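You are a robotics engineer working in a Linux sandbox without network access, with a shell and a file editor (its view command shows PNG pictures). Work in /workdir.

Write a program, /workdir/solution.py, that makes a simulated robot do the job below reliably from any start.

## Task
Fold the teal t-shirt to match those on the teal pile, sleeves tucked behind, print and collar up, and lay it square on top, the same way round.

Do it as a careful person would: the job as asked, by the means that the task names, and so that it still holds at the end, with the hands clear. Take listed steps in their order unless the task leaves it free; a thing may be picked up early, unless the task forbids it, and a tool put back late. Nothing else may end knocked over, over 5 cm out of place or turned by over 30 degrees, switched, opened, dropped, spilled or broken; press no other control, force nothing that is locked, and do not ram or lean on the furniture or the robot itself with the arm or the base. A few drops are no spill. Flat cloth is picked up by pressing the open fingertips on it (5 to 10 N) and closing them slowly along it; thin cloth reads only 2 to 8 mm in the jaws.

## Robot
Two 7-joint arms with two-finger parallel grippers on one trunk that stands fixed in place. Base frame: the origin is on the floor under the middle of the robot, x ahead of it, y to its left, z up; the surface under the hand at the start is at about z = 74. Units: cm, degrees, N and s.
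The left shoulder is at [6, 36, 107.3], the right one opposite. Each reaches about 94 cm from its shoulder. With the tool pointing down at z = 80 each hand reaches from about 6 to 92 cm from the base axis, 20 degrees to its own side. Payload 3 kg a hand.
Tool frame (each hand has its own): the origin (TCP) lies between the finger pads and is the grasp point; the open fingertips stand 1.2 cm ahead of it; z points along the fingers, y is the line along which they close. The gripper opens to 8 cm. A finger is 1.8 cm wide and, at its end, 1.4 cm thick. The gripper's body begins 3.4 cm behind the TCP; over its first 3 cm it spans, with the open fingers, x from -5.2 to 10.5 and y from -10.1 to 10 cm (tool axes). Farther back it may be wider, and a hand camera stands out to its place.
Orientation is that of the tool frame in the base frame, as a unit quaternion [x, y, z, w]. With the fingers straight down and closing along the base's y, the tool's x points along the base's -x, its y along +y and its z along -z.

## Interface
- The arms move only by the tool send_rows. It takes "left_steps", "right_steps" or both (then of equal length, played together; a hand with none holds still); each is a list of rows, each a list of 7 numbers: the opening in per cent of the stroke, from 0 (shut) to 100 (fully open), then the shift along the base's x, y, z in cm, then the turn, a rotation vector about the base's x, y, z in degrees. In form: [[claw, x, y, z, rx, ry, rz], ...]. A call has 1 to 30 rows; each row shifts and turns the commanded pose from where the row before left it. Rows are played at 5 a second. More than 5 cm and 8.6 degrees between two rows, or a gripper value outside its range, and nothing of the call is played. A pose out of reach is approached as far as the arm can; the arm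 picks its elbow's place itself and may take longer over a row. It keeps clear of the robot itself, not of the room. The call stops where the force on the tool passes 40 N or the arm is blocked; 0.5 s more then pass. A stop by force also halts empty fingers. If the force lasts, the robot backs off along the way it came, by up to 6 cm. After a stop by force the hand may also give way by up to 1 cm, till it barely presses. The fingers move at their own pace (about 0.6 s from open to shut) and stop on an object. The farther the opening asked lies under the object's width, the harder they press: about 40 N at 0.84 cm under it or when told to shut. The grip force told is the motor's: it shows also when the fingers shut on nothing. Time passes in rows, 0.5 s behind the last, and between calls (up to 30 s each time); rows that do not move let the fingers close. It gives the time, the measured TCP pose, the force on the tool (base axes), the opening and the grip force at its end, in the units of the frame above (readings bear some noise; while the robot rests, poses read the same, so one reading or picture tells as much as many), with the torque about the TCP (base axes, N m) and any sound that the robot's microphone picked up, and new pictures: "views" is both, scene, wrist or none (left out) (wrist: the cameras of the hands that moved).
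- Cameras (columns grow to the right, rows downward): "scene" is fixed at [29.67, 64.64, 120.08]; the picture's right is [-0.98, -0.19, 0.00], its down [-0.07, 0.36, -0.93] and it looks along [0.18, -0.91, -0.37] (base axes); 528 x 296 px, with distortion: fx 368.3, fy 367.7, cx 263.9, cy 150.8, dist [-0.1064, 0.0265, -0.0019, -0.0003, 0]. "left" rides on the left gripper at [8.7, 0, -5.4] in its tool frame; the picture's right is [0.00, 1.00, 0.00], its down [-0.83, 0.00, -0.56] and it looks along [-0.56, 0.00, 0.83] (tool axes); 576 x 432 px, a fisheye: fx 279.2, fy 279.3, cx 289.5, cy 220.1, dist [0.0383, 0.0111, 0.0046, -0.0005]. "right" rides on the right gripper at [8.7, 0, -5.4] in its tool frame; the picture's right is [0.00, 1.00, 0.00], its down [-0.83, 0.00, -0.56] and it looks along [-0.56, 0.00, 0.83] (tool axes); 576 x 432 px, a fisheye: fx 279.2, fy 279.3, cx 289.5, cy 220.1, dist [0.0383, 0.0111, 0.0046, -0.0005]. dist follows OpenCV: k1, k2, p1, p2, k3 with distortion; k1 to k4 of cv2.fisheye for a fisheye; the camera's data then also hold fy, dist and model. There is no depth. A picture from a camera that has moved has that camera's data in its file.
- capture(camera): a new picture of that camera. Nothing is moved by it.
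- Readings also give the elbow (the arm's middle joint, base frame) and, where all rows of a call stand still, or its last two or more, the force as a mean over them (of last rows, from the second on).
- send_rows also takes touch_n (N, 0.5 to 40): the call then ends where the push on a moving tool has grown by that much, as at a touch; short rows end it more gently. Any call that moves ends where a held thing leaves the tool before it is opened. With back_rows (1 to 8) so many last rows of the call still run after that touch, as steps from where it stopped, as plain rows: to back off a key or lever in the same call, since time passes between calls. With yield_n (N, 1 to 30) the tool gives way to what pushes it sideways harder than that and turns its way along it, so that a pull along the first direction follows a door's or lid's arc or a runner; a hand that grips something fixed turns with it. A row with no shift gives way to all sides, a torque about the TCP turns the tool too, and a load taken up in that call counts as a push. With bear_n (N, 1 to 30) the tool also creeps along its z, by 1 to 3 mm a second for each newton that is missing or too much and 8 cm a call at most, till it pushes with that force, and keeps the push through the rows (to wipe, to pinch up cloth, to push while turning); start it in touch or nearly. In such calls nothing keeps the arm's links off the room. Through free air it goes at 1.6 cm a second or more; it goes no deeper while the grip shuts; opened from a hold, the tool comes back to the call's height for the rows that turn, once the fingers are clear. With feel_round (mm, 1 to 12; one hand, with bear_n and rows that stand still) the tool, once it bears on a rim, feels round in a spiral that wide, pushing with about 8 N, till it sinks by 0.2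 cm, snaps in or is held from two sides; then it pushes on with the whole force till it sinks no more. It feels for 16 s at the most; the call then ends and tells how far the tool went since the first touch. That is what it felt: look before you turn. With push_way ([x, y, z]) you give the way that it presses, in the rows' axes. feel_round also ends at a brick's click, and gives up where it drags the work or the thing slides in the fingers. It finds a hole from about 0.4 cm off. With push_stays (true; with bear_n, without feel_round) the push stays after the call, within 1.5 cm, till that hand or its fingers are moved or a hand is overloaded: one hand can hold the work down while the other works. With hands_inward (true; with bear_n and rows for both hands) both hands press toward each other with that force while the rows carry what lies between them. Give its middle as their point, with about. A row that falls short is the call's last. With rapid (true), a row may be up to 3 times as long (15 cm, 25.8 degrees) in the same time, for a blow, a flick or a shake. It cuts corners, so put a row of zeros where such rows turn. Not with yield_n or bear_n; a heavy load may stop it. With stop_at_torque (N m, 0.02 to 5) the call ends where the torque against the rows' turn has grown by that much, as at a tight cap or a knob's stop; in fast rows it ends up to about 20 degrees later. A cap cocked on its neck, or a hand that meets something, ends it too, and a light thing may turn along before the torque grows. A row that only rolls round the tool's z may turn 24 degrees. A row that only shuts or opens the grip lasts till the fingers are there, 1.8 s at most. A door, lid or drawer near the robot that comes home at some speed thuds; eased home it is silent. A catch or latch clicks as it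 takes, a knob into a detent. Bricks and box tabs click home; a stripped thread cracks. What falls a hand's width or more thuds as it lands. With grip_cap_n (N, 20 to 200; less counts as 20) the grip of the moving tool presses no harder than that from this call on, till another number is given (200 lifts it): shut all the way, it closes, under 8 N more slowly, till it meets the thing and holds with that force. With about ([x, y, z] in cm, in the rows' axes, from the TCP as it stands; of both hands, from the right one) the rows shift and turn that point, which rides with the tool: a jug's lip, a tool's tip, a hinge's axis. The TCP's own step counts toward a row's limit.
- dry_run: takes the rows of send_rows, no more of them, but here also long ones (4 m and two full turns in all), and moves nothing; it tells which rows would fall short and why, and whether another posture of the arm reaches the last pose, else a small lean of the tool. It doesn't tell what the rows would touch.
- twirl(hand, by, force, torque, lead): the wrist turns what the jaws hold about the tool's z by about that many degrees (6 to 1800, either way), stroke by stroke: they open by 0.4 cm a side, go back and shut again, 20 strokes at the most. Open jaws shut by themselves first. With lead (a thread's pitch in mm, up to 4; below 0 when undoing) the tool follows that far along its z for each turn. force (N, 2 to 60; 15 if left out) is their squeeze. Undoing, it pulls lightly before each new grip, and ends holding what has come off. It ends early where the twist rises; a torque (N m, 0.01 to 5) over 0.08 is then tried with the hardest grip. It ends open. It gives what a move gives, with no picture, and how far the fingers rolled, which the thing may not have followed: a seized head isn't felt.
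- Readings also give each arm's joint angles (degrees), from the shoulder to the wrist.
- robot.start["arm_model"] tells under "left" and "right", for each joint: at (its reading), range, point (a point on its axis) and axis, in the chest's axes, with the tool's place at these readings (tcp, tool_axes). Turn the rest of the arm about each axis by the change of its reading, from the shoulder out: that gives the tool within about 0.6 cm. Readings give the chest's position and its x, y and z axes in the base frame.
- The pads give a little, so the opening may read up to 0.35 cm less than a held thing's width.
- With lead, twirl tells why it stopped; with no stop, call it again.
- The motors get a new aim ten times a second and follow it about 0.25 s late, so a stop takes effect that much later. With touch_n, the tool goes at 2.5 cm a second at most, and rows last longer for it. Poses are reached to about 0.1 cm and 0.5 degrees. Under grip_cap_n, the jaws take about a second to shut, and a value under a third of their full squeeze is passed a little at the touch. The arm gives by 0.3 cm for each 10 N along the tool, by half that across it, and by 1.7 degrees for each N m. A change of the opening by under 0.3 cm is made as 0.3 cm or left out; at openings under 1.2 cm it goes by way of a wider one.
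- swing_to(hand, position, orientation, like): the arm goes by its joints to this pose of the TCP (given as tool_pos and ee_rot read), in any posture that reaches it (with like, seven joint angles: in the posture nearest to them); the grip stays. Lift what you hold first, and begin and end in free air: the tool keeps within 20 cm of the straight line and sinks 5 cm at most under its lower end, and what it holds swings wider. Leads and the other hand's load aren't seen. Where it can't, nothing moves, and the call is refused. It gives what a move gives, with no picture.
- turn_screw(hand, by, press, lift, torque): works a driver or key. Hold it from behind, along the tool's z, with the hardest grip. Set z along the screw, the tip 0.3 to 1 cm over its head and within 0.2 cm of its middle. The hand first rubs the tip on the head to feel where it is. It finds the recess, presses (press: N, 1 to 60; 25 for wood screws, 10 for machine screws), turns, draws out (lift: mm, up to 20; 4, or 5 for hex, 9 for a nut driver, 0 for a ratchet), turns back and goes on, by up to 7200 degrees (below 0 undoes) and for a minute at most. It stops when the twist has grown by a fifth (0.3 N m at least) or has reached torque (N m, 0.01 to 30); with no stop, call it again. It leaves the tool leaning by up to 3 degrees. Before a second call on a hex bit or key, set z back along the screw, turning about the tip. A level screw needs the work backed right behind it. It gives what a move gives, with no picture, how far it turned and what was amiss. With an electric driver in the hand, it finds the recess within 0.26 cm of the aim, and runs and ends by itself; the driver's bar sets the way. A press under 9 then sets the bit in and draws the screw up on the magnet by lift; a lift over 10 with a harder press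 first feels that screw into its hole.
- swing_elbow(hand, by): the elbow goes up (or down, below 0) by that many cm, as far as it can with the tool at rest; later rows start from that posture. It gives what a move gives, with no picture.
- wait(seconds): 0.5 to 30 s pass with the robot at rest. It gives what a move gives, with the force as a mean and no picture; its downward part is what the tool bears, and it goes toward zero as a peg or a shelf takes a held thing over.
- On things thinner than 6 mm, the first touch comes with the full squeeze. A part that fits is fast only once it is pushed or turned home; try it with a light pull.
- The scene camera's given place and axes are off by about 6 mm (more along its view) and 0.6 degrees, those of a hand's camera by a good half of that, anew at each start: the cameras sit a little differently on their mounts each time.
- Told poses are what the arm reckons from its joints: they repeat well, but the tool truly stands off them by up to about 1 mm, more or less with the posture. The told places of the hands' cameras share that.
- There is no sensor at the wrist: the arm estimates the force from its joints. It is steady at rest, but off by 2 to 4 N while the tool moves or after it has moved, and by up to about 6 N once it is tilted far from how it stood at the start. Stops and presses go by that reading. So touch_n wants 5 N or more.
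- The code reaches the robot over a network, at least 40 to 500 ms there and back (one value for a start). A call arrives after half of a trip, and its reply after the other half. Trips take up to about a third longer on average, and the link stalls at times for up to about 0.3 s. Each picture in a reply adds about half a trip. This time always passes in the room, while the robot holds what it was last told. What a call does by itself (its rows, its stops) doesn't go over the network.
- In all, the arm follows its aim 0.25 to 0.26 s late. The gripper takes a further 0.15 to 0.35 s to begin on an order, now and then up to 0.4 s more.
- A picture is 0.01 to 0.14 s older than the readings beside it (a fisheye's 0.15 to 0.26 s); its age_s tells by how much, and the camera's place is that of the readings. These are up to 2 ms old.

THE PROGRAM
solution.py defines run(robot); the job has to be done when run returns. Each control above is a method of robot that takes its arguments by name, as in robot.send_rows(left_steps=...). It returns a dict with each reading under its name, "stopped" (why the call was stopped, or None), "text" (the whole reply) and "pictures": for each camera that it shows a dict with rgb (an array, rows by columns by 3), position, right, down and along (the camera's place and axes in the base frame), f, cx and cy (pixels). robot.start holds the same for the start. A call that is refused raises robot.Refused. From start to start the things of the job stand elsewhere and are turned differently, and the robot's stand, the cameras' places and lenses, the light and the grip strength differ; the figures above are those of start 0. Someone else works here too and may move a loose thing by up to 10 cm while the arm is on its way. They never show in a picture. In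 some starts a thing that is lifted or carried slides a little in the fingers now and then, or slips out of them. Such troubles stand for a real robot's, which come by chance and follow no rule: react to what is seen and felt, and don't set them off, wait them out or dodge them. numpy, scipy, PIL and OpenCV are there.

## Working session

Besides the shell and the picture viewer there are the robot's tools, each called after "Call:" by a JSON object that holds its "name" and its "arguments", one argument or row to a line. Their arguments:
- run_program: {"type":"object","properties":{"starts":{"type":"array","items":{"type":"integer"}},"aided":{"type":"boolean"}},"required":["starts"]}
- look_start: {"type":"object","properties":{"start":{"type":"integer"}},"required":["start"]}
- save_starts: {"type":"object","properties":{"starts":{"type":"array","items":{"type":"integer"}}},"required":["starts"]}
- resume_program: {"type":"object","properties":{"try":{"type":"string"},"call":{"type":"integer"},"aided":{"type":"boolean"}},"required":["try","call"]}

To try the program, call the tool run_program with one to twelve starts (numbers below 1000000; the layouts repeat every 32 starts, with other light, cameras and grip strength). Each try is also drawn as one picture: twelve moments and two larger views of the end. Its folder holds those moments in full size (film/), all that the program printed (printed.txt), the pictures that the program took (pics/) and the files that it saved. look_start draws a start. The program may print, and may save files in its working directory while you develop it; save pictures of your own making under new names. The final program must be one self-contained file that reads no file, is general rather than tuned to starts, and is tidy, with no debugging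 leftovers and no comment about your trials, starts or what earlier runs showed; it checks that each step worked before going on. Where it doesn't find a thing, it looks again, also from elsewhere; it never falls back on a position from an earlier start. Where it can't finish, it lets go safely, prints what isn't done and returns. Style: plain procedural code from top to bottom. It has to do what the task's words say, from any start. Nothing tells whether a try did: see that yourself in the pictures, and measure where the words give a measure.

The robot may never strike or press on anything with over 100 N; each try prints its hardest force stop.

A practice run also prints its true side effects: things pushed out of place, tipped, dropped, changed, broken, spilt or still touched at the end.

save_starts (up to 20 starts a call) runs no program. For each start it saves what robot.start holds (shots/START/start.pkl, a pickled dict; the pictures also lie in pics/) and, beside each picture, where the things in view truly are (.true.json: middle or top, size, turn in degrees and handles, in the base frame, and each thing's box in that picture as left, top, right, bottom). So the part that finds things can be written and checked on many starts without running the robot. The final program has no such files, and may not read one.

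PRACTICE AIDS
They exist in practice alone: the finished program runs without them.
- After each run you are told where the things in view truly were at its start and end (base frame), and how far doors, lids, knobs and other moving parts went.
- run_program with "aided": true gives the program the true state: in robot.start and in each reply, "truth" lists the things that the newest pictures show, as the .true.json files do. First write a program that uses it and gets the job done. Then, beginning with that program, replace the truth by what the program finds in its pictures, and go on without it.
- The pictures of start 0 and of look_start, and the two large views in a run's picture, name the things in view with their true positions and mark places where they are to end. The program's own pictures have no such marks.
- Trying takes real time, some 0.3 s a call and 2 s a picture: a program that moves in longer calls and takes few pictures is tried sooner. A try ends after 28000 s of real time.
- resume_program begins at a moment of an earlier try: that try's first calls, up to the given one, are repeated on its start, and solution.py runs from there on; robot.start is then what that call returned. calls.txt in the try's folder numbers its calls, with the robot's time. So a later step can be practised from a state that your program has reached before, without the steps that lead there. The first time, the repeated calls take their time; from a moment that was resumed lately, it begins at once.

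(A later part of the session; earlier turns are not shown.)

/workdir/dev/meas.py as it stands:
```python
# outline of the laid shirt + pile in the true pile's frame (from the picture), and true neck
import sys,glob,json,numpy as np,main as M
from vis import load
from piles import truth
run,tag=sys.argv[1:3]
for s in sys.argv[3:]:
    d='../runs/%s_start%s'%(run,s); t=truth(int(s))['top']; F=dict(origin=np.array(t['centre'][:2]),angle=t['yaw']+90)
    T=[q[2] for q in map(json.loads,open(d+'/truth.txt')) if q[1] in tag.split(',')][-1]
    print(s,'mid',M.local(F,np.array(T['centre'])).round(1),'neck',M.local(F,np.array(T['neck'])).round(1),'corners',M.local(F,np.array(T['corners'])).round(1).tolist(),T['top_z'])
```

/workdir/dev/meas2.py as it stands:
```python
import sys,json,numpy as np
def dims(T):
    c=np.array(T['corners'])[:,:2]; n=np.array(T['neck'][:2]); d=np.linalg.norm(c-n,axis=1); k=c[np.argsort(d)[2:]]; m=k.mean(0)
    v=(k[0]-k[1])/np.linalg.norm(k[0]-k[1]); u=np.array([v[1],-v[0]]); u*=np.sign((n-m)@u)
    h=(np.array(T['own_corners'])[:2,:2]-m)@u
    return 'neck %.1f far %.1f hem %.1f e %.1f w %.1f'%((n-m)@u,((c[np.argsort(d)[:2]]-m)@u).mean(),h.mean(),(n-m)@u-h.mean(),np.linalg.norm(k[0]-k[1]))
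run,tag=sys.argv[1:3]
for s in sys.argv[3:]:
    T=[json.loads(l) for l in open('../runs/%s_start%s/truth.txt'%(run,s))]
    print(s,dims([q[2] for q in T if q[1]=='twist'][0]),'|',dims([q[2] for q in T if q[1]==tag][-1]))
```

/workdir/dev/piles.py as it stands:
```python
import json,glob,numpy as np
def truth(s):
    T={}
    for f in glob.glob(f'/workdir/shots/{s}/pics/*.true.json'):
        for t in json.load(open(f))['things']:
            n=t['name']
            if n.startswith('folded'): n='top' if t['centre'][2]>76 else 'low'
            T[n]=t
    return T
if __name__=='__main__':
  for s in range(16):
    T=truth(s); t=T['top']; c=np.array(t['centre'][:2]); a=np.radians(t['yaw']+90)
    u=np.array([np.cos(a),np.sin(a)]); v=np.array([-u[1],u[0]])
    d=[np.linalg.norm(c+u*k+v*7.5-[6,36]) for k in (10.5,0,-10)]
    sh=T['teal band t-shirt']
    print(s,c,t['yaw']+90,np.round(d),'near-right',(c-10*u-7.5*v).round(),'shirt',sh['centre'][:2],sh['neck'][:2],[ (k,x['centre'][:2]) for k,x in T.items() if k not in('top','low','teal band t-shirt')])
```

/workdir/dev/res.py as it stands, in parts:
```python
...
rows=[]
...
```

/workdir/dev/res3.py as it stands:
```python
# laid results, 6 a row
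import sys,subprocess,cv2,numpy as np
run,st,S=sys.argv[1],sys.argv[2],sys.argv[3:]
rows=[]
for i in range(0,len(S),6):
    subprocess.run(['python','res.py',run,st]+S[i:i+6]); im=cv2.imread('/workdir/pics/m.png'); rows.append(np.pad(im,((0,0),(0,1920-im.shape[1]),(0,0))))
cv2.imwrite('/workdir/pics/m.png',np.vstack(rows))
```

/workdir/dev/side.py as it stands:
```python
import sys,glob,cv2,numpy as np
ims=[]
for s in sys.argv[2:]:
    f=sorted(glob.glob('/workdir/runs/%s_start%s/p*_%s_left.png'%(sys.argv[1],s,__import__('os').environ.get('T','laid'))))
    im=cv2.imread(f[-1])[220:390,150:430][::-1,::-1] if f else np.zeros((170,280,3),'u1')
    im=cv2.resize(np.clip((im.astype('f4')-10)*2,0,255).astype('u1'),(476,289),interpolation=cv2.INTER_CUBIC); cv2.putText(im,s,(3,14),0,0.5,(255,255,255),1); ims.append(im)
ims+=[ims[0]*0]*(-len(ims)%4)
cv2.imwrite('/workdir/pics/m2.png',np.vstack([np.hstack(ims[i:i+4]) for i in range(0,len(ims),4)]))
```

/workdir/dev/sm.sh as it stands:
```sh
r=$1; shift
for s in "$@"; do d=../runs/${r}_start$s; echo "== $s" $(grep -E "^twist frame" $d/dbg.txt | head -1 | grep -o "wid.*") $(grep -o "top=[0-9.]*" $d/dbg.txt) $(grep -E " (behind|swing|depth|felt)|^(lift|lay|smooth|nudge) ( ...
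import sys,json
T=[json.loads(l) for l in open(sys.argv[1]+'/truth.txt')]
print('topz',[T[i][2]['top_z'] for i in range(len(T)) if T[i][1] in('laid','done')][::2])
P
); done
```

Call:
{"name": "run_program", "arguments": {
  "starts": [5,7,14,4,1,9,8,10,15,12,3,2],
  "aided": true
}}

```text
start 5: the program ran to its end; ended at 219 s after 68 calls; force stops 0; side effects: none; picture: runs/022_start5/film.png
truly, at the start (base frame, cm): teal band t-shirt middle [55.9, 3.4, 74.2], its own corners (two of the hem, then the upper outer ends) [[37.6, -18.6, 74.2], [29.3, 13.7, 74.2], [60.7, 30.7, 74.3], [73.3, -18.2, 74.3]], the middle of its top edge [75.5, 8.4, 74.2], 100% lying open; folded teal t-shirt middle [40.5, -34.1, 77.1], turned -92.0 degrees; folded teal t-shirt middle [41.5, -34.0, 75.0], turned -95.0 degrees; cleaning caddy middle [45.6, 49.0, 75.3], turned -90.0 degrees
truly, at the end (base frame, cm): teal band t-shirt middle [40.2, -34.0, 79.4], its own corners (two of the hem, then the upper outer ends) [[50.3, -30.5, 79.1], [49.1, -37.5, 79.7], [42.3, -28.8, 79.5], [41.3, -38.8, 79.4]], the middle of its top edge [51.2, -34.1, 78.7], 27% lying open; folded teal t-shirt middle [40.5, -34.1, 77.1], turned -92.0 degrees; folded teal t-shirt middle [41.5, -34.0, 75.0], turned -95.0 degrees

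start 7: the program ran to its end; ended at 205 s after 65 calls; force stops 0; side effects: none; picture: runs/022_start7/film.png
truly, at the start (base frame, cm): teal band t-shirt middle [55.0, 4.9, 74.2], its own corners (two of the hem, then the upper outer ends) [[29.7, -8.2, 74.2], [34.5, 24.7, 74.2], [70.0, 28.3, 74.3], [62.7, -21.7, 74.3]], the middle of its top edge [75.1, 2.0, 74.2], 100% lying open; folded teal t-shirt middle [43.4, -36.1, 77.1], turned -99.0 degrees; folded teal t-shirt middle [44.4, -36.4, 75.0], turned -101.0 degrees; cleaning caddy middle [45.5, 49.0, 75.3], turned -90.0 degrees
truly, at the end (base frame, cm): teal band t-shirt middle [42.7, -36.5, 79.4], its own corners (two of the hem, then the upper outer ends) [[51.7, -35.1, 79.6], [51.4, -40.5, 79.5], [45.6, -32.1, 79.6], [42.2, -40.7, 79.1]], the middle of its top edge [52.6, -38.1, 78.6], 27% lying open; folded teal t-shirt middle [43.4, -36.1, 77.1], turned -99.0 degrees; folded teal t-shirt middle [44.4, -36.4, 75.0], turned -101.0 degrees

start 14: the program ran to its end; ended at 195 s after 65 calls; force stops 0; side effects: none; picture: runs/022_start14/film.png
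truly, at the start (base frame, cm): teal band t-shirt middle [51.4, 3.6, 74.2], its own corners (two of the hem, then the upper outer ends) [[28.8, -13.7, 74.2], [27.7, 19.5, 74.2], [62.0, 29.2, 74.2], [63.7, -21.2, 74.3]], the middle of its top edge [71.7, 4.3, 74.2], 100% lying open; folded teal t-shirt middle [39.3, -38.9, 77.1], turned -81.0 degrees; folded teal t-shirt middle [40.4, -37.8, 75.0], turned -83.0 degrees; cleaning caddy middle [45.5, 49.0, 75.3], turned -90.0 degrees
truly, at the end (base frame, cm): teal band t-shirt middle [38.3, -38.5, 79.5], its own corners (two of the hem, then the upper outer ends) [[47.3, -34.6, 80.5], [48.0, -40.1, 79.8], [39.1, -33.4, 79.7], [39.2, -42.7, 79.8]], the middle of its top edge [48.7, -36.1, 79.5], 26% lying open; folded teal t-shirt middle [39.3, -38.9, 77.1], turned -81.0 degrees; folded teal t-shirt middle [40.4, -37.8, 75.0], turned -83.0 degrees

start 4: the program ran to its end; ended at 223 s after 65 calls; force stops 0; side effects: none; picture: runs/022_start4/film.png
truly, at the start (base frame, cm): teal band t-shirt middle [59.2, 11.0, 74.2], its own corners (two of the hem, then the upper outer ends) [[32.1, 2.1, 74.2], [42.1, 33.9, 74.2], [77.7, 31.7, 74.3], [62.6, -16.5, 74.3]], the middle of its top edge [78.5, 5.0, 74.2], 100% lying open; folded teal t-shirt middle [51.9, -34.7, 77.1], turned -106.0 degrees; folded teal t-shirt middle [52.9, -34.6, 75.0], turned -109.0 degrees; cleaning caddy middle [50.5, 54.0, 75.3], turned -90.0 degrees
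truly, at the end (base frame, cm): teal band t-shirt middle [51.1, -34.3, 79.3], its own corners (two of the hem, then the upper outer ends) [[61.7, -33.9, 79.2], [58.6, -41.0, 79.2], [53.7, -30.8, 79.6], [50.2, -39.1, 79.5]], the middle of its top edge [61.5, -38.2, 78.8], 27% lying open; folded teal t-shirt middle [51.9, -34.7, 77.1], turned -106.0 degrees; folded teal t-shirt middle [52.9, -34.6, 75.0], turned -109.0 degrees

start 1: the program ran to its end; ended at 193 s after 65 calls; force stops 0; side effects: none; picture: runs/022_start1/film.png
truly, at the start (base frame, cm): teal band t-shirt middle [57.4, 4.4, 74.2], its own corners (two of the hem, then the upper outer ends) [[32.5, -9.5, 74.2], [36.3, 23.6, 74.2], [71.7, 28.2, 74.3], [66.0, -21.9, 74.3]], the middle of its top edge [77.6, 2.2, 74.2], 100% lying open; folded teal t-shirt middle [50.7, -40.5, 77.1], turned -65.0 degrees; folded teal t-shirt middle [51.4, -39.9, 75.0], turned -67.0 degrees; cleaning caddy middle [45.5, 49.0, 75.3], turned -90.0 degrees
truly, at the end (base frame, cm): teal band t-shirt middle [50.0, -40.9, 79.6], its own corners (two of the hem, then the upper outer ends) [[57.6, -34.3, 79.2], [59.2, -40.8, 79.1], [49.0, -36.5, 80.3], [54.7, -42.1, 79.0]], the middle of its top edge [60.4, -37.9, 78.3], 27% lying open; folded teal t-shirt middle [50.7, -40.5, 77.1], turned -65.0 degrees; folded teal t-shirt middle [51.4, -39.9, 75.0], turned -67.0 degrees

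start 9: the program ran to its end; ended at 196 s after 65 calls; force stops 0; side effects: none; picture: runs/022_start9/film.png
truly, at the start (base frame, cm): teal band t-shirt middle [50.8, -2.1, 74.2], its own corners (two of the hem, then the upper outer ends) [[27.4, -18.3, 74.2], [28.0, 15.0, 74.2], [62.7, 22.9, 74.3], [61.8, -27.5, 74.2]], the middle of its top edge [71.1, -2.5, 74.2], 100% lying open; cleaning caddy middle [45.5, 49.0, 75.3], turned -90.0 degrees; folded teal t-shirt middle [39.2, -33.1, 77.1], turned -83.0 degrees; folded teal t-shirt middle [40.4, -32.2, 75.0], turned -86.0 degrees
truly, at the end (base frame, cm): teal band t-shirt middle [38.3, -33.3, 79.4], its own corners (two of the hem, then the upper outer ends) [[47.6, -28.0, 79.7], [47.8, -34.4, 79.1], [39.7, -26.9, 79.9], [40.2, -38.8, 79.1]], the middle of its top edge [49.6, -31.8, 78.3], 27% lying open; folded teal t-shirt middle [39.2, -33.1, 77.1], turned -83.0 degrees; folded teal t-shirt middle [40.4, -32.2, 75.0], turned -86.0 degrees

start 8: the program ran to its end; ended at 225 s after 77 calls; force stops 0; side effects: none; picture: runs/022_start8/film.png
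truly, at the start (base frame, cm): teal band t-shirt middle [54.3, 1.5, 74.2], its own corners (two of the hem, then the upper outer ends) [[28.6, -10.9, 74.2], [34.4, 21.9, 74.2], [70.0, 24.4, 74.3], [61.2, -25.4, 74.3]], the middle of its top edge [74.3, -2.0, 74.2], 100% lying open; folded teal t-shirt middle [42.8, -37.0, 77.1], turned -114.0 degrees; folded teal t-shirt middle [43.7, -36.6, 75.0], turned -117.0 degrees; cleaning caddy middle [45.6, 49.0, 75.3], turned -90.0 degrees
truly, at the end (base frame, cm): teal band t-shirt middle [44.4, -37.5, 79.3], its own corners (two of the hem, then the upper outer ends) [[53.4, -40.0, 79.7], [50.4, -45.8, 79.1], [48.8, -35.5, 79.5], [45.4, -42.9, 79.1]], the middle of its top edge [53.6, -42.4, 79.6], 27% lying open; folded teal t-shirt middle [42.8, -37.0, 77.1], turned -114.0 degrees; folded teal t-shirt middle [43.7, -36.6, 75.0], turned -117.0 degrees

start 10: the program ran to its end; ended at 216 s after 78 calls; force stops 0; side effects: none; picture: runs/022_start10/film.png
truly, at the start (base frame, cm): teal band t-shirt middle [53.9, 6.6, 74.2], its own corners (two of the hem, then the upper outer ends) [[27.7, -4.8, 74.2], [34.8, 27.8, 74.2], [70.5, 28.8, 74.3], [59.7, -20.5, 74.3]], the middle of its top edge [73.7, 2.3, 74.2], 100% lying open; folded teal t-shirt middle [38.8, -37.0, 77.1], turned -86.0 degrees; folded teal t-shirt middle [40.0, -36.3, 75.0], turned -89.0 degrees; cleaning caddy middle [45.5, 49.0, 75.3], turned -90.0 degrees
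truly, at the end (base frame, cm): teal band t-shirt middle [38.8, -36.1, 79.3], its own corners (two of the hem, then the upper outer ends) [[49.3, -33.7, 79.2], [47.4, -40.0, 79.1], [41.2, -29.9, 79.6], [40.1, -41.3, 79.0]], the middle of its top edge [49.7, -37.7, 78.4], 27% lying open; folded teal t-shirt middle [38.8, -37.0, 77.1], turned -86.0 degrees; folded teal t-shirt middle [40.0, -36.3, 75.0], turned -89.0 degrees

start 15: the program ran to its end; ended at 216 s after 65 calls; force stops 0; side effects: none; picture: runs/022_start15/film.png
truly, at the start (base frame, cm): teal band t-shirt middle [52.6, 9.0, 74.2], its own corners (two of the hem, then the upper outer ends) [[31.4, -10.1, 74.2], [27.8, 23.1, 74.2], [61.3, 35.3, 74.3], [66.7, -14.9, 74.3]], the middle of its top edge [72.8, 11.1, 74.2], 100% lying open; folded teal t-shirt middle [44.1, -34.3, 77.1], turned -99.0 degrees; folded teal t-shirt middle [45.1, -34.6, 75.0], turned -101.0 degrees; cleaning caddy middle [45.6, 54.0, 75.3], turned -90.0 degrees
truly, at the end (base frame, cm): teal band t-shirt middle [43.4, -34.2, 79.4], its own corners (two of the hem, then the upper outer ends) [[53.6, -33.0, 79.2], [51.6, -38.1, 79.1], [46.8, -29.7, 79.6], [43.7, -40.3, 79.2]], the middle of its top edge [54.0, -35.8, 78.4], 26% lying open; folded teal t-shirt middle [44.1, -34.3, 77.1], turned -99.0 degrees; folded teal t-shirt middle [45.1, -34.6, 75.0], turned -101.0 degrees

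start 12: the program ran to its end; ended at 221 s after 71 calls; force stops 1, the hardest at 41 N; side effects: none; picture: runs/022_start12/film.png
truly, at the start (base frame, cm): teal band t-shirt middle [48.7, 5.1, 74.2], its own corners (two of the hem, then the upper outer ends) [[26.1, -12.2, 74.2], [25.1, 21.1, 74.2], [59.4, 30.7, 74.3], [60.9, -19.7, 74.3]], the middle of its top edge [69.0, 5.7, 74.2], 100% lying open; cleaning caddy middle [45.5, 49.0, 75.3], turned -90.0 degrees; folded teal t-shirt middle [43.9, -39.9, 77.1], turned -79.0 degrees; folded teal t-shirt middle [45.0, -38.6, 75.0], turned -82.0 degrees
truly, at the end (base frame, cm): teal band t-shirt middle [43.2, -40.5, 79.4], its own corners (two of the hem, then the upper outer ends) [[50.5, -34.7, 79.3], [51.8, -41.4, 79.4], [42.9, -36.1, 79.4], [46.6, -43.3, 79.0]], the middle of its top edge [53.7, -38.1, 78.4], 28% lying open; folded teal t-shirt middle [43.9, -39.9, 77.1], turned -79.0 degrees; folded teal t-shirt middle [45.0, -38.6, 75.0], turned -82.0 degrees

start 3: the program ran to its end; ended at 212 s after 65 calls; force stops 0; side effects: none; picture: runs/022_start3/film.png
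truly, at the start (base frame, cm): teal band t-shirt middle [53.7, 6.5, 74.2], its own corners (two of the hem, then the upper outer ends) [[35.5, -15.5, 74.2], [27.1, 16.7, 74.2], [58.4, 33.8, 74.3], [71.2, -15.0, 74.3]], the middle of its top edge [73.3, 11.6, 74.2], 100% lying open; folded teal t-shirt middle [43.5, -38.2, 77.1], turned -103.0 degrees; folded teal t-shirt middle [44.4, -38.2, 75.0], turned -105.0 degrees; cleaning caddy middle [45.5, 49.0, 75.3], turned -90.0 degrees
truly, at the end (base frame, cm): teal band t-shirt middle [43.1, -37.7, 79.5], its own corners (two of the hem, then the upper outer ends) [[52.6, -36.1, 79.3], [50.9, -43.1, 79.1], [46.1, -33.4, 80.0], [43.7, -42.4, 79.7]], the middle of its top edge [53.6, -40.3, 78.3], 26% lying open; folded teal t-shirt middle [43.5, -38.2, 77.1], turned -103.0 degrees; folded teal t-shirt middle [44.4, -38.2, 75.0], turned -105.0 degrees

start 2: the program ran to its end; ended at 205 s after 71 calls; force stops 0; side effects: none; picture: runs/022_start2/film.png
truly, at the start (base frame, cm): teal band t-shirt middle [54.9, 1.9, 74.2], its own corners (two of the hem, then the upper outer ends) [[29.5, -11.0, 74.2], [34.6, 21.9, 74.2], [70.1, 25.1, 74.3], [62.4, -24.8, 74.3]], the middle of its top edge [74.9, -1.2, 74.2], 100% lying open; folded teal t-shirt middle [44.0, -42.3, 77.1], turned -97.0 degrees; cleaning caddy middle [45.6, 49.0, 75.3], turned -90.0 degrees; folded teal t-shirt middle [45.0, -42.6, 75.0], turned -99.0 degrees
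truly, at the end (base frame, cm): teal band t-shirt middle [43.1, -42.1, 79.4], its own corners (two of the hem, then the upper outer ends) [[53.0, -40.3, 79.3], [50.9, -46.1, 79.5], [43.9, -40.1, 79.1], [44.1, -46.8, 79.0]], the middle of its top edge [53.6, -43.4, 79.0], 26% lying open; folded teal t-shirt middle [44.0, -42.3, 77.1], turned -97.0 degrees; folded teal t-shirt middle [45.0, -42.6, 75.0], turned -99.0 degrees
```

```bash
cd /workdir/dev; S="5 7 14 4 1 9 8 10 15 12 3 2"; bash sm.sh 022 $S; python meas2.py 022 done $S; python meas.py 022 laid,done $S; python res3.py 022 laid,done $S >/dev/null; T=done python side.py 022 $S; cat ../runs/022_start*/printed.txt
```

```text
== 5 wid=18.4 len=23.7 top=78.5 depth 6.8 pinch l0.92 r0.95 ok print -1.0 -0.0 1.5 print 1.2 0.2 1.5 print 1.2 0.2 1.5 topz [81.7, 81.7]
== 7 wid=19.3 len=24.2 top=78.5 depth 6.8 pinch l0.86 r1.07 ok print -0.0 0.8 1.5 print 0.8 -0.3 6.0 print 0.8 -0.3 6.0 topz [82.6, 81.5]
== 14 wid=18.5 len=23.9 top=78.3 depth 6.1 pinch l0.84 r0.84 ok print -0.6 -0.2 1.5 print 0.6 0.8 1.5 print 0.8 0.8 1.5 topz [82.8, 82.0]
== 4 wid=18.5 len=24.0 top=78.3 depth 6.9 pinch l0.90 r0.90 ok print -1.0 -0.2 0.0 print 0.4 -0.2 -1.5 print 0.4 -0.2 -1.5 topz [81.8, 81.5]
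== 1 wid=18.9 len=24.0 top=78.7 depth 7.2 pinch l1.10 r0.86 ok print -0.4 -0.2 0.0 print 0.5 -0.8 -4.5 print 0.5 -0.8 -4.5 topz [82.0, 82.0]
== 9 wid=18.0 len=24.0 top=78.1 depth 6.6 pinch l0.93 r1.06 ok print 0.0 -0.2 1.5 print 0.6 -0.2 3.0 print 0.8 -0.4 1.5 topz [81.4, 81.4]
== 8 wid=18.9 len=24.2 top=77.5 depth 7.3 pinch l0.84 r0.81 ok print 1.2 -0.8 1.5 print 6.0 0.7 -9.0 print 6.1 0.4 -9.0 print 2.7 0.3 -7.5 print 1.2 0.4 -1.5 topz [83.3, 82.2]
== 10 wid=18.5 len=24.7 top=78.5 depth 7.3 pinch l1.04 r1.01 ok print -0.2 0.4 1.5 print 1.4 0.1 -10.5 print 1.4 0.1 -10.5 print 1.4 0.2 -9.0 print 1.4 0.2 -9.0 topz [81.7, 81.4]
== 15 wid=18.2 len=24.1 top=77.9 depth 6.7 pinch l0.85 r0.82 ok print -0.2 -0.2 1.5 print 0.6 0.2 0.0 print 0.8 0.2 0.0 topz [81.6, 81.6]
== 12 wid=18.9 len=24.0 top=77.9 depth 6.9 pinch l0.78 r1.09 ok print -0.2 0.0 0.0 print 1.3 -1.3 3.0 print 1.9 -1.3 3.0 print 0.8 -0.6 3.0 topz [82.1, 81.9]
== 3 wid=19.1 len=23.9 top=78.5 depth 6.2 pinch l0.79 r0.70 ok print 0.2 0.0 0.0 print 0.4 -0.2 -1.5 print 1.8 0.1 3.0 topz [81.9, 82.0]
== 2 wid=19.0 len=23.9 top=78.1 depth 6.2 pinch l0.84 r0.81 ok print 0.2 -0.2 1.5 print 0.0 -0.6 0.0 print 2.6 -0.5 -3.0 print 0.8 -0.2 -1.5 topz [81.8, 81.9]
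5 neck 21.7 far 21.0 hem 18.2 e 3.5 w 17.9 | neck 20.6 far 20.1 hem 19.1 e 1.5 w 17.8
7 neck 22.4 far 21.8 hem 18.6 e 3.8 w 18.7 | neck 19.4 far 20.2 hem 18.4 e 1.1 w 19.1
14 neck 21.1 far 20.7 hem 18.1 e 3.1 w 18.5 | neck 19.7 far 19.4 hem 18.4 e 1.3 w 19.0
4 neck 22.1 far 21.5 hem 18.7 e 3.4 w 19.0 | neck 20.6 far 19.7 hem 19.1 e 1.5 w 19.1
1 neck 22.3 far 21.4 hem 18.2 e 4.1 w 18.8 | neck 19.7 far 19.1 hem 17.9 e 1.8 w 18.3
9 neck 21.9 far 21.3 hem 17.9 e 4.0 w 17.3 | neck 20.7 far 19.8 hem 18.9 e 1.8 w 17.6
8 neck 22.5 far 21.6 hem 17.8 e 4.7 w 18.8 | neck 19.3 far 19.5 hem 18.3 e 1.0 w 18.8
10 neck 21.9 far 21.4 hem 18.5 e 3.4 w 17.7 | neck 20.3 far 19.3 hem 18.9 e 1.4 w 18.5
15 neck 22.4 far 21.9 hem 18.5 e 3.9 w 18.7 | neck 20.0 far 19.7 hem 18.6 e 1.4 w 18.8
12 neck 22.5 far 21.9 hem 18.1 e 4.5 w 19.5 | neck 19.7 far 19.5 hem 17.2 e 2.5 w 19.0
3 neck 22.2 far 21.4 hem 18.7 e 3.5 w 18.6 | neck 19.5 far 18.5 hem 17.5 e 2.0 w 18.6
2 neck 21.6 far 21.1 hem 18.5 e 3.1 w 18.7 | neck 19.8 far 19.4 hem 18.1 e 1.7 w 18.9
5 mid [-0.3  0.1] neck [10.7  0.4] corners [[-10.1, -8.5], [10.7, -7.4], [9.9, 8.9], [-9.6, 9.4]] 81.7
7 mid [-0.6 -0.5] neck [ 9.4 -0.5] corners [[-9.3, -10.7], [11.0, -8.4], [9.1, 8.1], [-10.7, 8.3]] 81.5
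14 mid [-0.9  0.6] neck [9.7 1.3] corners [[-10.4, 9.9], [-9.5, -9.0], [10.3, -6.4], [8.6, 8.6]] 82.0
4 mid [-0.9  0.2] neck [10.2 -0.7] corners [[-10.5, -9.1], [8.9, -9.5], [9.8, 8.7], [-10.2, 10.0]] 81.5
1 mid [-0.8 -0.1] neck [ 9.9 -1.7] corners [[-8.8, 9.3], [-10.6, -9.0], [8.9, -8.4], [10.1, 8.8]] 82.0
9 mid [-0.9 -0.1] neck [10.5  0. ] corners [[-10.0, 8.8], [-10.5, -8.8], [10.5, -7.4], [8.7, 9.3]] 81.4
8 mid [1.7 0.2] neck [12.1 -0.5] corners [[-9.3, -6.9], [10.0, -10.4], [13.9, 6.9], [-5.0, 11.4]] 82.2
10 mid [0.1 0.9] neck [10.8 -1.5] corners [[-10.4, -6.8], [8.0, -9.9], [11.7, 7.7], [-7.8, 11.6]] 81.4
15 mid [-0.7 -0. ] neck [10.   0.1] corners [[-10.2, -9.3], [9.5, -8.0], [9.9, 8.0], [-9.8, 9.5]] 81.6
12 mid [-0.8 -0.5] neck [10.  -0.1] corners [[-10.1, 8.1], [-9.3, -10.9], [10.3, -8.4], [9.2, 8.5]] 81.9
3 mid [-0.5  0.4] neck [10.3  0.2] corners [[-9.0, -9.1], [10.1, -7.4], [8.5, 9.7], [-9.3, 9.6]] 82.0
2 mid [-0.9  0.1] neck [9.7 0.1] corners [[-9.9, -9.5], [9.4, -8.9], [9.3, 9.1], [-10.3, 9.4]] 81.9
```

View /workdir/pics/m.png

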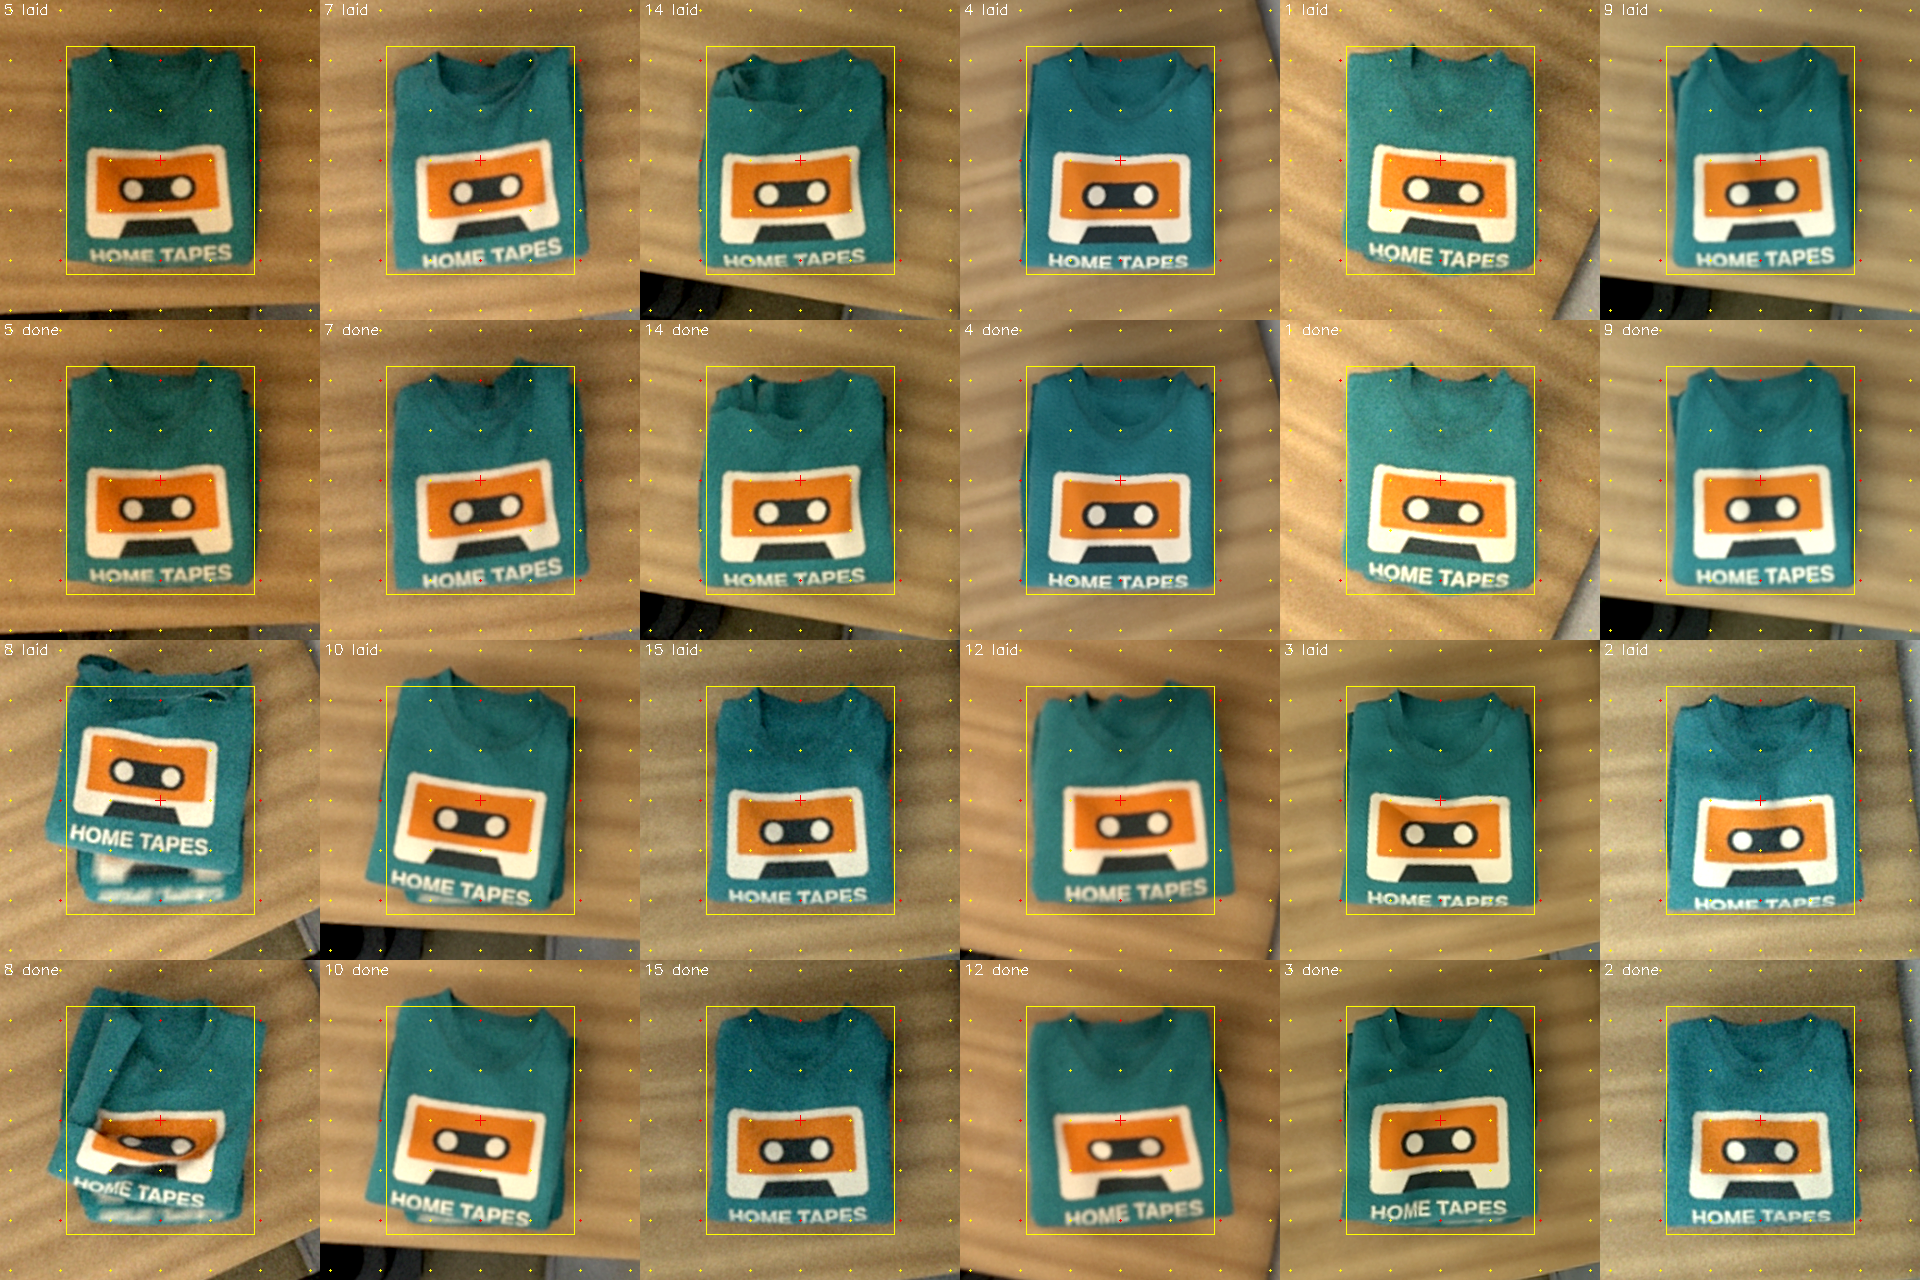

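```bash
cd /workdir/dev; python res.py 022 side2,half,twist 10 8 7 1 >/dev/null; python - <<'E'
import glob,cv2,numpy as np
A=cv2.imread('../pics/m.png'); rows=[]
for pat,k in (('lift_left',-1),('lay_left',0)):
    rows.append(np.hstack([cv2.resize(np.clip((cv2.imread(sorted(glob.glob('../runs/022_start%d/p*_%s.png'%(s,pat)))[k]).astype('f4')-10)*1.7,0,255).astype('u1')[:,72:504],(320,320)) for s in (10,8,7,1)]))
cv2.imwrite('../pics/m.png',np.vstack([A]+rows))
E
grep -E "^(twist|lift|lay)" ../runs/022_start10/dbg.txt; python - <<'E'
import json,numpy as np
for s in (10,8):
  for j in map(json.loads,open('/workdir/runs/022_start%d/log.jsonl'%s)):
    if j['tag'] in('lift','lay'): print(j['n'],j['call'][:5],j['time_s'],*['%s %s w%.2f f%s'%(h[0],np.round(j[h+'_tool_pos'],1),j[h+'_grip_width'],np.round(j[h+'_wrist_force'])) for h in('left','right')])
E
```

```text
twist frame ori=[78.  -5.8] ang=-178.6 wid=18.5 len=24.7
twist frame ori=[ 28.  -37.5] ang=3.3 wid=17.6 len=21.3
twist depth 7.3
lift offset [-0.2  1.3]
lift offset [0.2 0.8]
lift pinch l1.04 z74.84 r1.01 z74.82
lift behind [np.float64(0.0), np.float64(0.0), np.float64(0.0)]
lay swing 0.0
lay print -0.2 0.4 1.5
39 swing 117.9 l [54.2  7.9 87. ] w7.99 f[-0.  0.  2.] r [ 45.1 -36.8 109.6] w7.99 f[0. 2. 0.]
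40 swing 120.7 l [54.2  7.9 87. ] w7.99 f[-0. -0.  1.] r [ 54.6 -20.7  87. ] w7.99 f[2. 2. 0.]
41 send_ 122.7 l [57.2  2.4 80.4] w7.60 f[0. 0. 1.] r [ 57.6 -14.8  80.3] w7.60 f[0. 1. 1.]
42 send_ 124.1 l [57.6  2.1 76.8] w7.60 f[0. 0. 1.] r [ 58.  -12.5  76.9] w7.60 f[1. 0. 1.]
43 send_ 128.9 l [61.2  2.1 76. ] w1.04 f[-2.  0.  9.] r [ 61.7 -12.3  76. ] w1.01 f[-2.  1. 10.]
44 send_ 132.1 l [66.7  2.4 83. ] w0.97 f[-0.  0.  2.] r [ 67.1 -12.3  82.9] w0.90 f[ 0.  0. -1.]
45 send_ 134.9 l [ 70.2   2.3 100. ] w0.97 f[ 0. -1.  1.] r [ 70.7 -12.1 100. ] w0.90 f[ 1.  1. -1.]
46 send_ 141.5 l [ 25.2 -30.2 100. ] w0.94 f[-0. -1. -1.] r [ 26.1 -44.8  99.9] w0.87 f[1. 2. 1.]
47 send_ 142.3 l [ 25.2 -30.3  99.9] w0.94 f[ 0. -1. -0.] r [ 26.1 -44.9 100. ] w0.87 f[0. 2. 0.]
48 send_ 147.7 l [ 42.3 -29.3  82.1] w0.95 f[-0.  1.  1.] r [ 43.1 -43.9  82. ] w0.88 f[-0.  1. -1.]
49 send_ 148.5 l [ 42.3 -29.2  82. ] w0.95 f[0. 0. 0.] r [ 43.1 -43.8  82. ] w0.88 f[ 1.  0. -0.]
50 send_ 152.0 l [ 50.7 -28.8  85. ] w2.55 f[-0.  0.  0.] r [ 51.6 -43.5  85.1] w2.58 f[-0.  0. -1.]
51 send_ 154.2 l [ 44.7  -8.8 101. ] w7.97 f[ 1.  0. -0.] r [ 45.5 -35.4 101.1] w7.99 f[ 0. -0. -1.]
52 swing 156.8 l [ 46.3  12.  120.1] w7.97 f[-0.  0. -1.] r [ 45.6 -35.5 101.1] w7.99 f[-0.  0.  2.]
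53 swing 159.3 l [ 46.3  12.  120.2] w7.97 f[-0. -0. -0.] r [ 46.3 -32.  117.1] w7.99 f[0. 1. 0.]
39 swing 116.5 l [53.7 11.  87.1] w7.95 f[ 0.  1. -1.] r [ 49.1 -36.9 108.6] w8.01 f[1. 2. 0.]
40 swing 119.4 l [53.7 11.1 87.1] w7.95 f[ 1. -1. -2.] r [ 54.2 -17.9  87. ] w8.01 f[ 0. -0.  1.]
41 send_ 121.4 l [56.8  5.6 80.3] w7.67 f[ 0. -2.  0.] r [ 57.4 -11.9  80.5] w7.59 f[2. 0. 0.]
42 send_ 122.9 l [57.4  3.2 76.7] w7.67 f[-0.  0. -1.] r [ 57.9 -11.6  76.8] w7.59 f[-0.  0. -0.]
43 send_ 127.8 l [61.   3.3 76. ] w0.84 f[-3. -2. 10.] r [ 61.6 -11.3  75.9] w0.81 f[-2.  1. 10.]
44 send_ 131.1 l [66.5  3.7 83. ] w0.81 f[-1.  0. -2.] r [ 67.  -11.2  82.9] w0.81 f[-1.  0. -1.]
45 send_ 133.8 l [70.   3.6 98.5] w0.81 f[ 0. -1. -3.] r [ 70.6 -11.1  98.5] w0.81 f[1. 0. 0.]
46 send_ 140.3 l [ 34.3 -24.9  98.5] w0.78 f[ 1. -3.  0.] r [ 28.1 -38.4  98.4] w0.78 f[ 1.  2. -1.]
47 send_ 145.7 l [ 49.4 -31.9  81.1] w0.81 f[-3. -1.  0.] r [ 43.1 -45.4  81.1] w0.78 f[-1.  2.  2.]
48 send_ 146.6 l [ 49.5 -31.8  81. ] w0.81 f[-3. -1.  2.] r [ 43.2 -45.4  81. ] w0.81 f[-2.  2.  2.]
49 send_ 150.2 l [ 57.  -34.9  83.7] w2.60 f[ 0. -1. -2.] r [ 50.8 -48.8  84. ] w2.60 f[ 1.  0. -0.]
50 send_ 153.2 l [ 51.  -14.9  99.7] w7.98 f[ 0.  1. -3.] r [ 44.9 -40.8 100. ] w7.98 f[ 1.  0. -0.]
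51 swing 156.7 l [ 46.3  12.  120.2] w7.98 f[-0.  2.  0.] r [ 44.9 -40.8 100. ] w7.98 f[ 1.  1. -1.]
52 swing 160.1 l [ 46.3  12.  120.2] w7.98 f[1. 0. 1.] r [ 46.4 -32.1 117.1] w7.98 f[ 0. -0.  0.]
```

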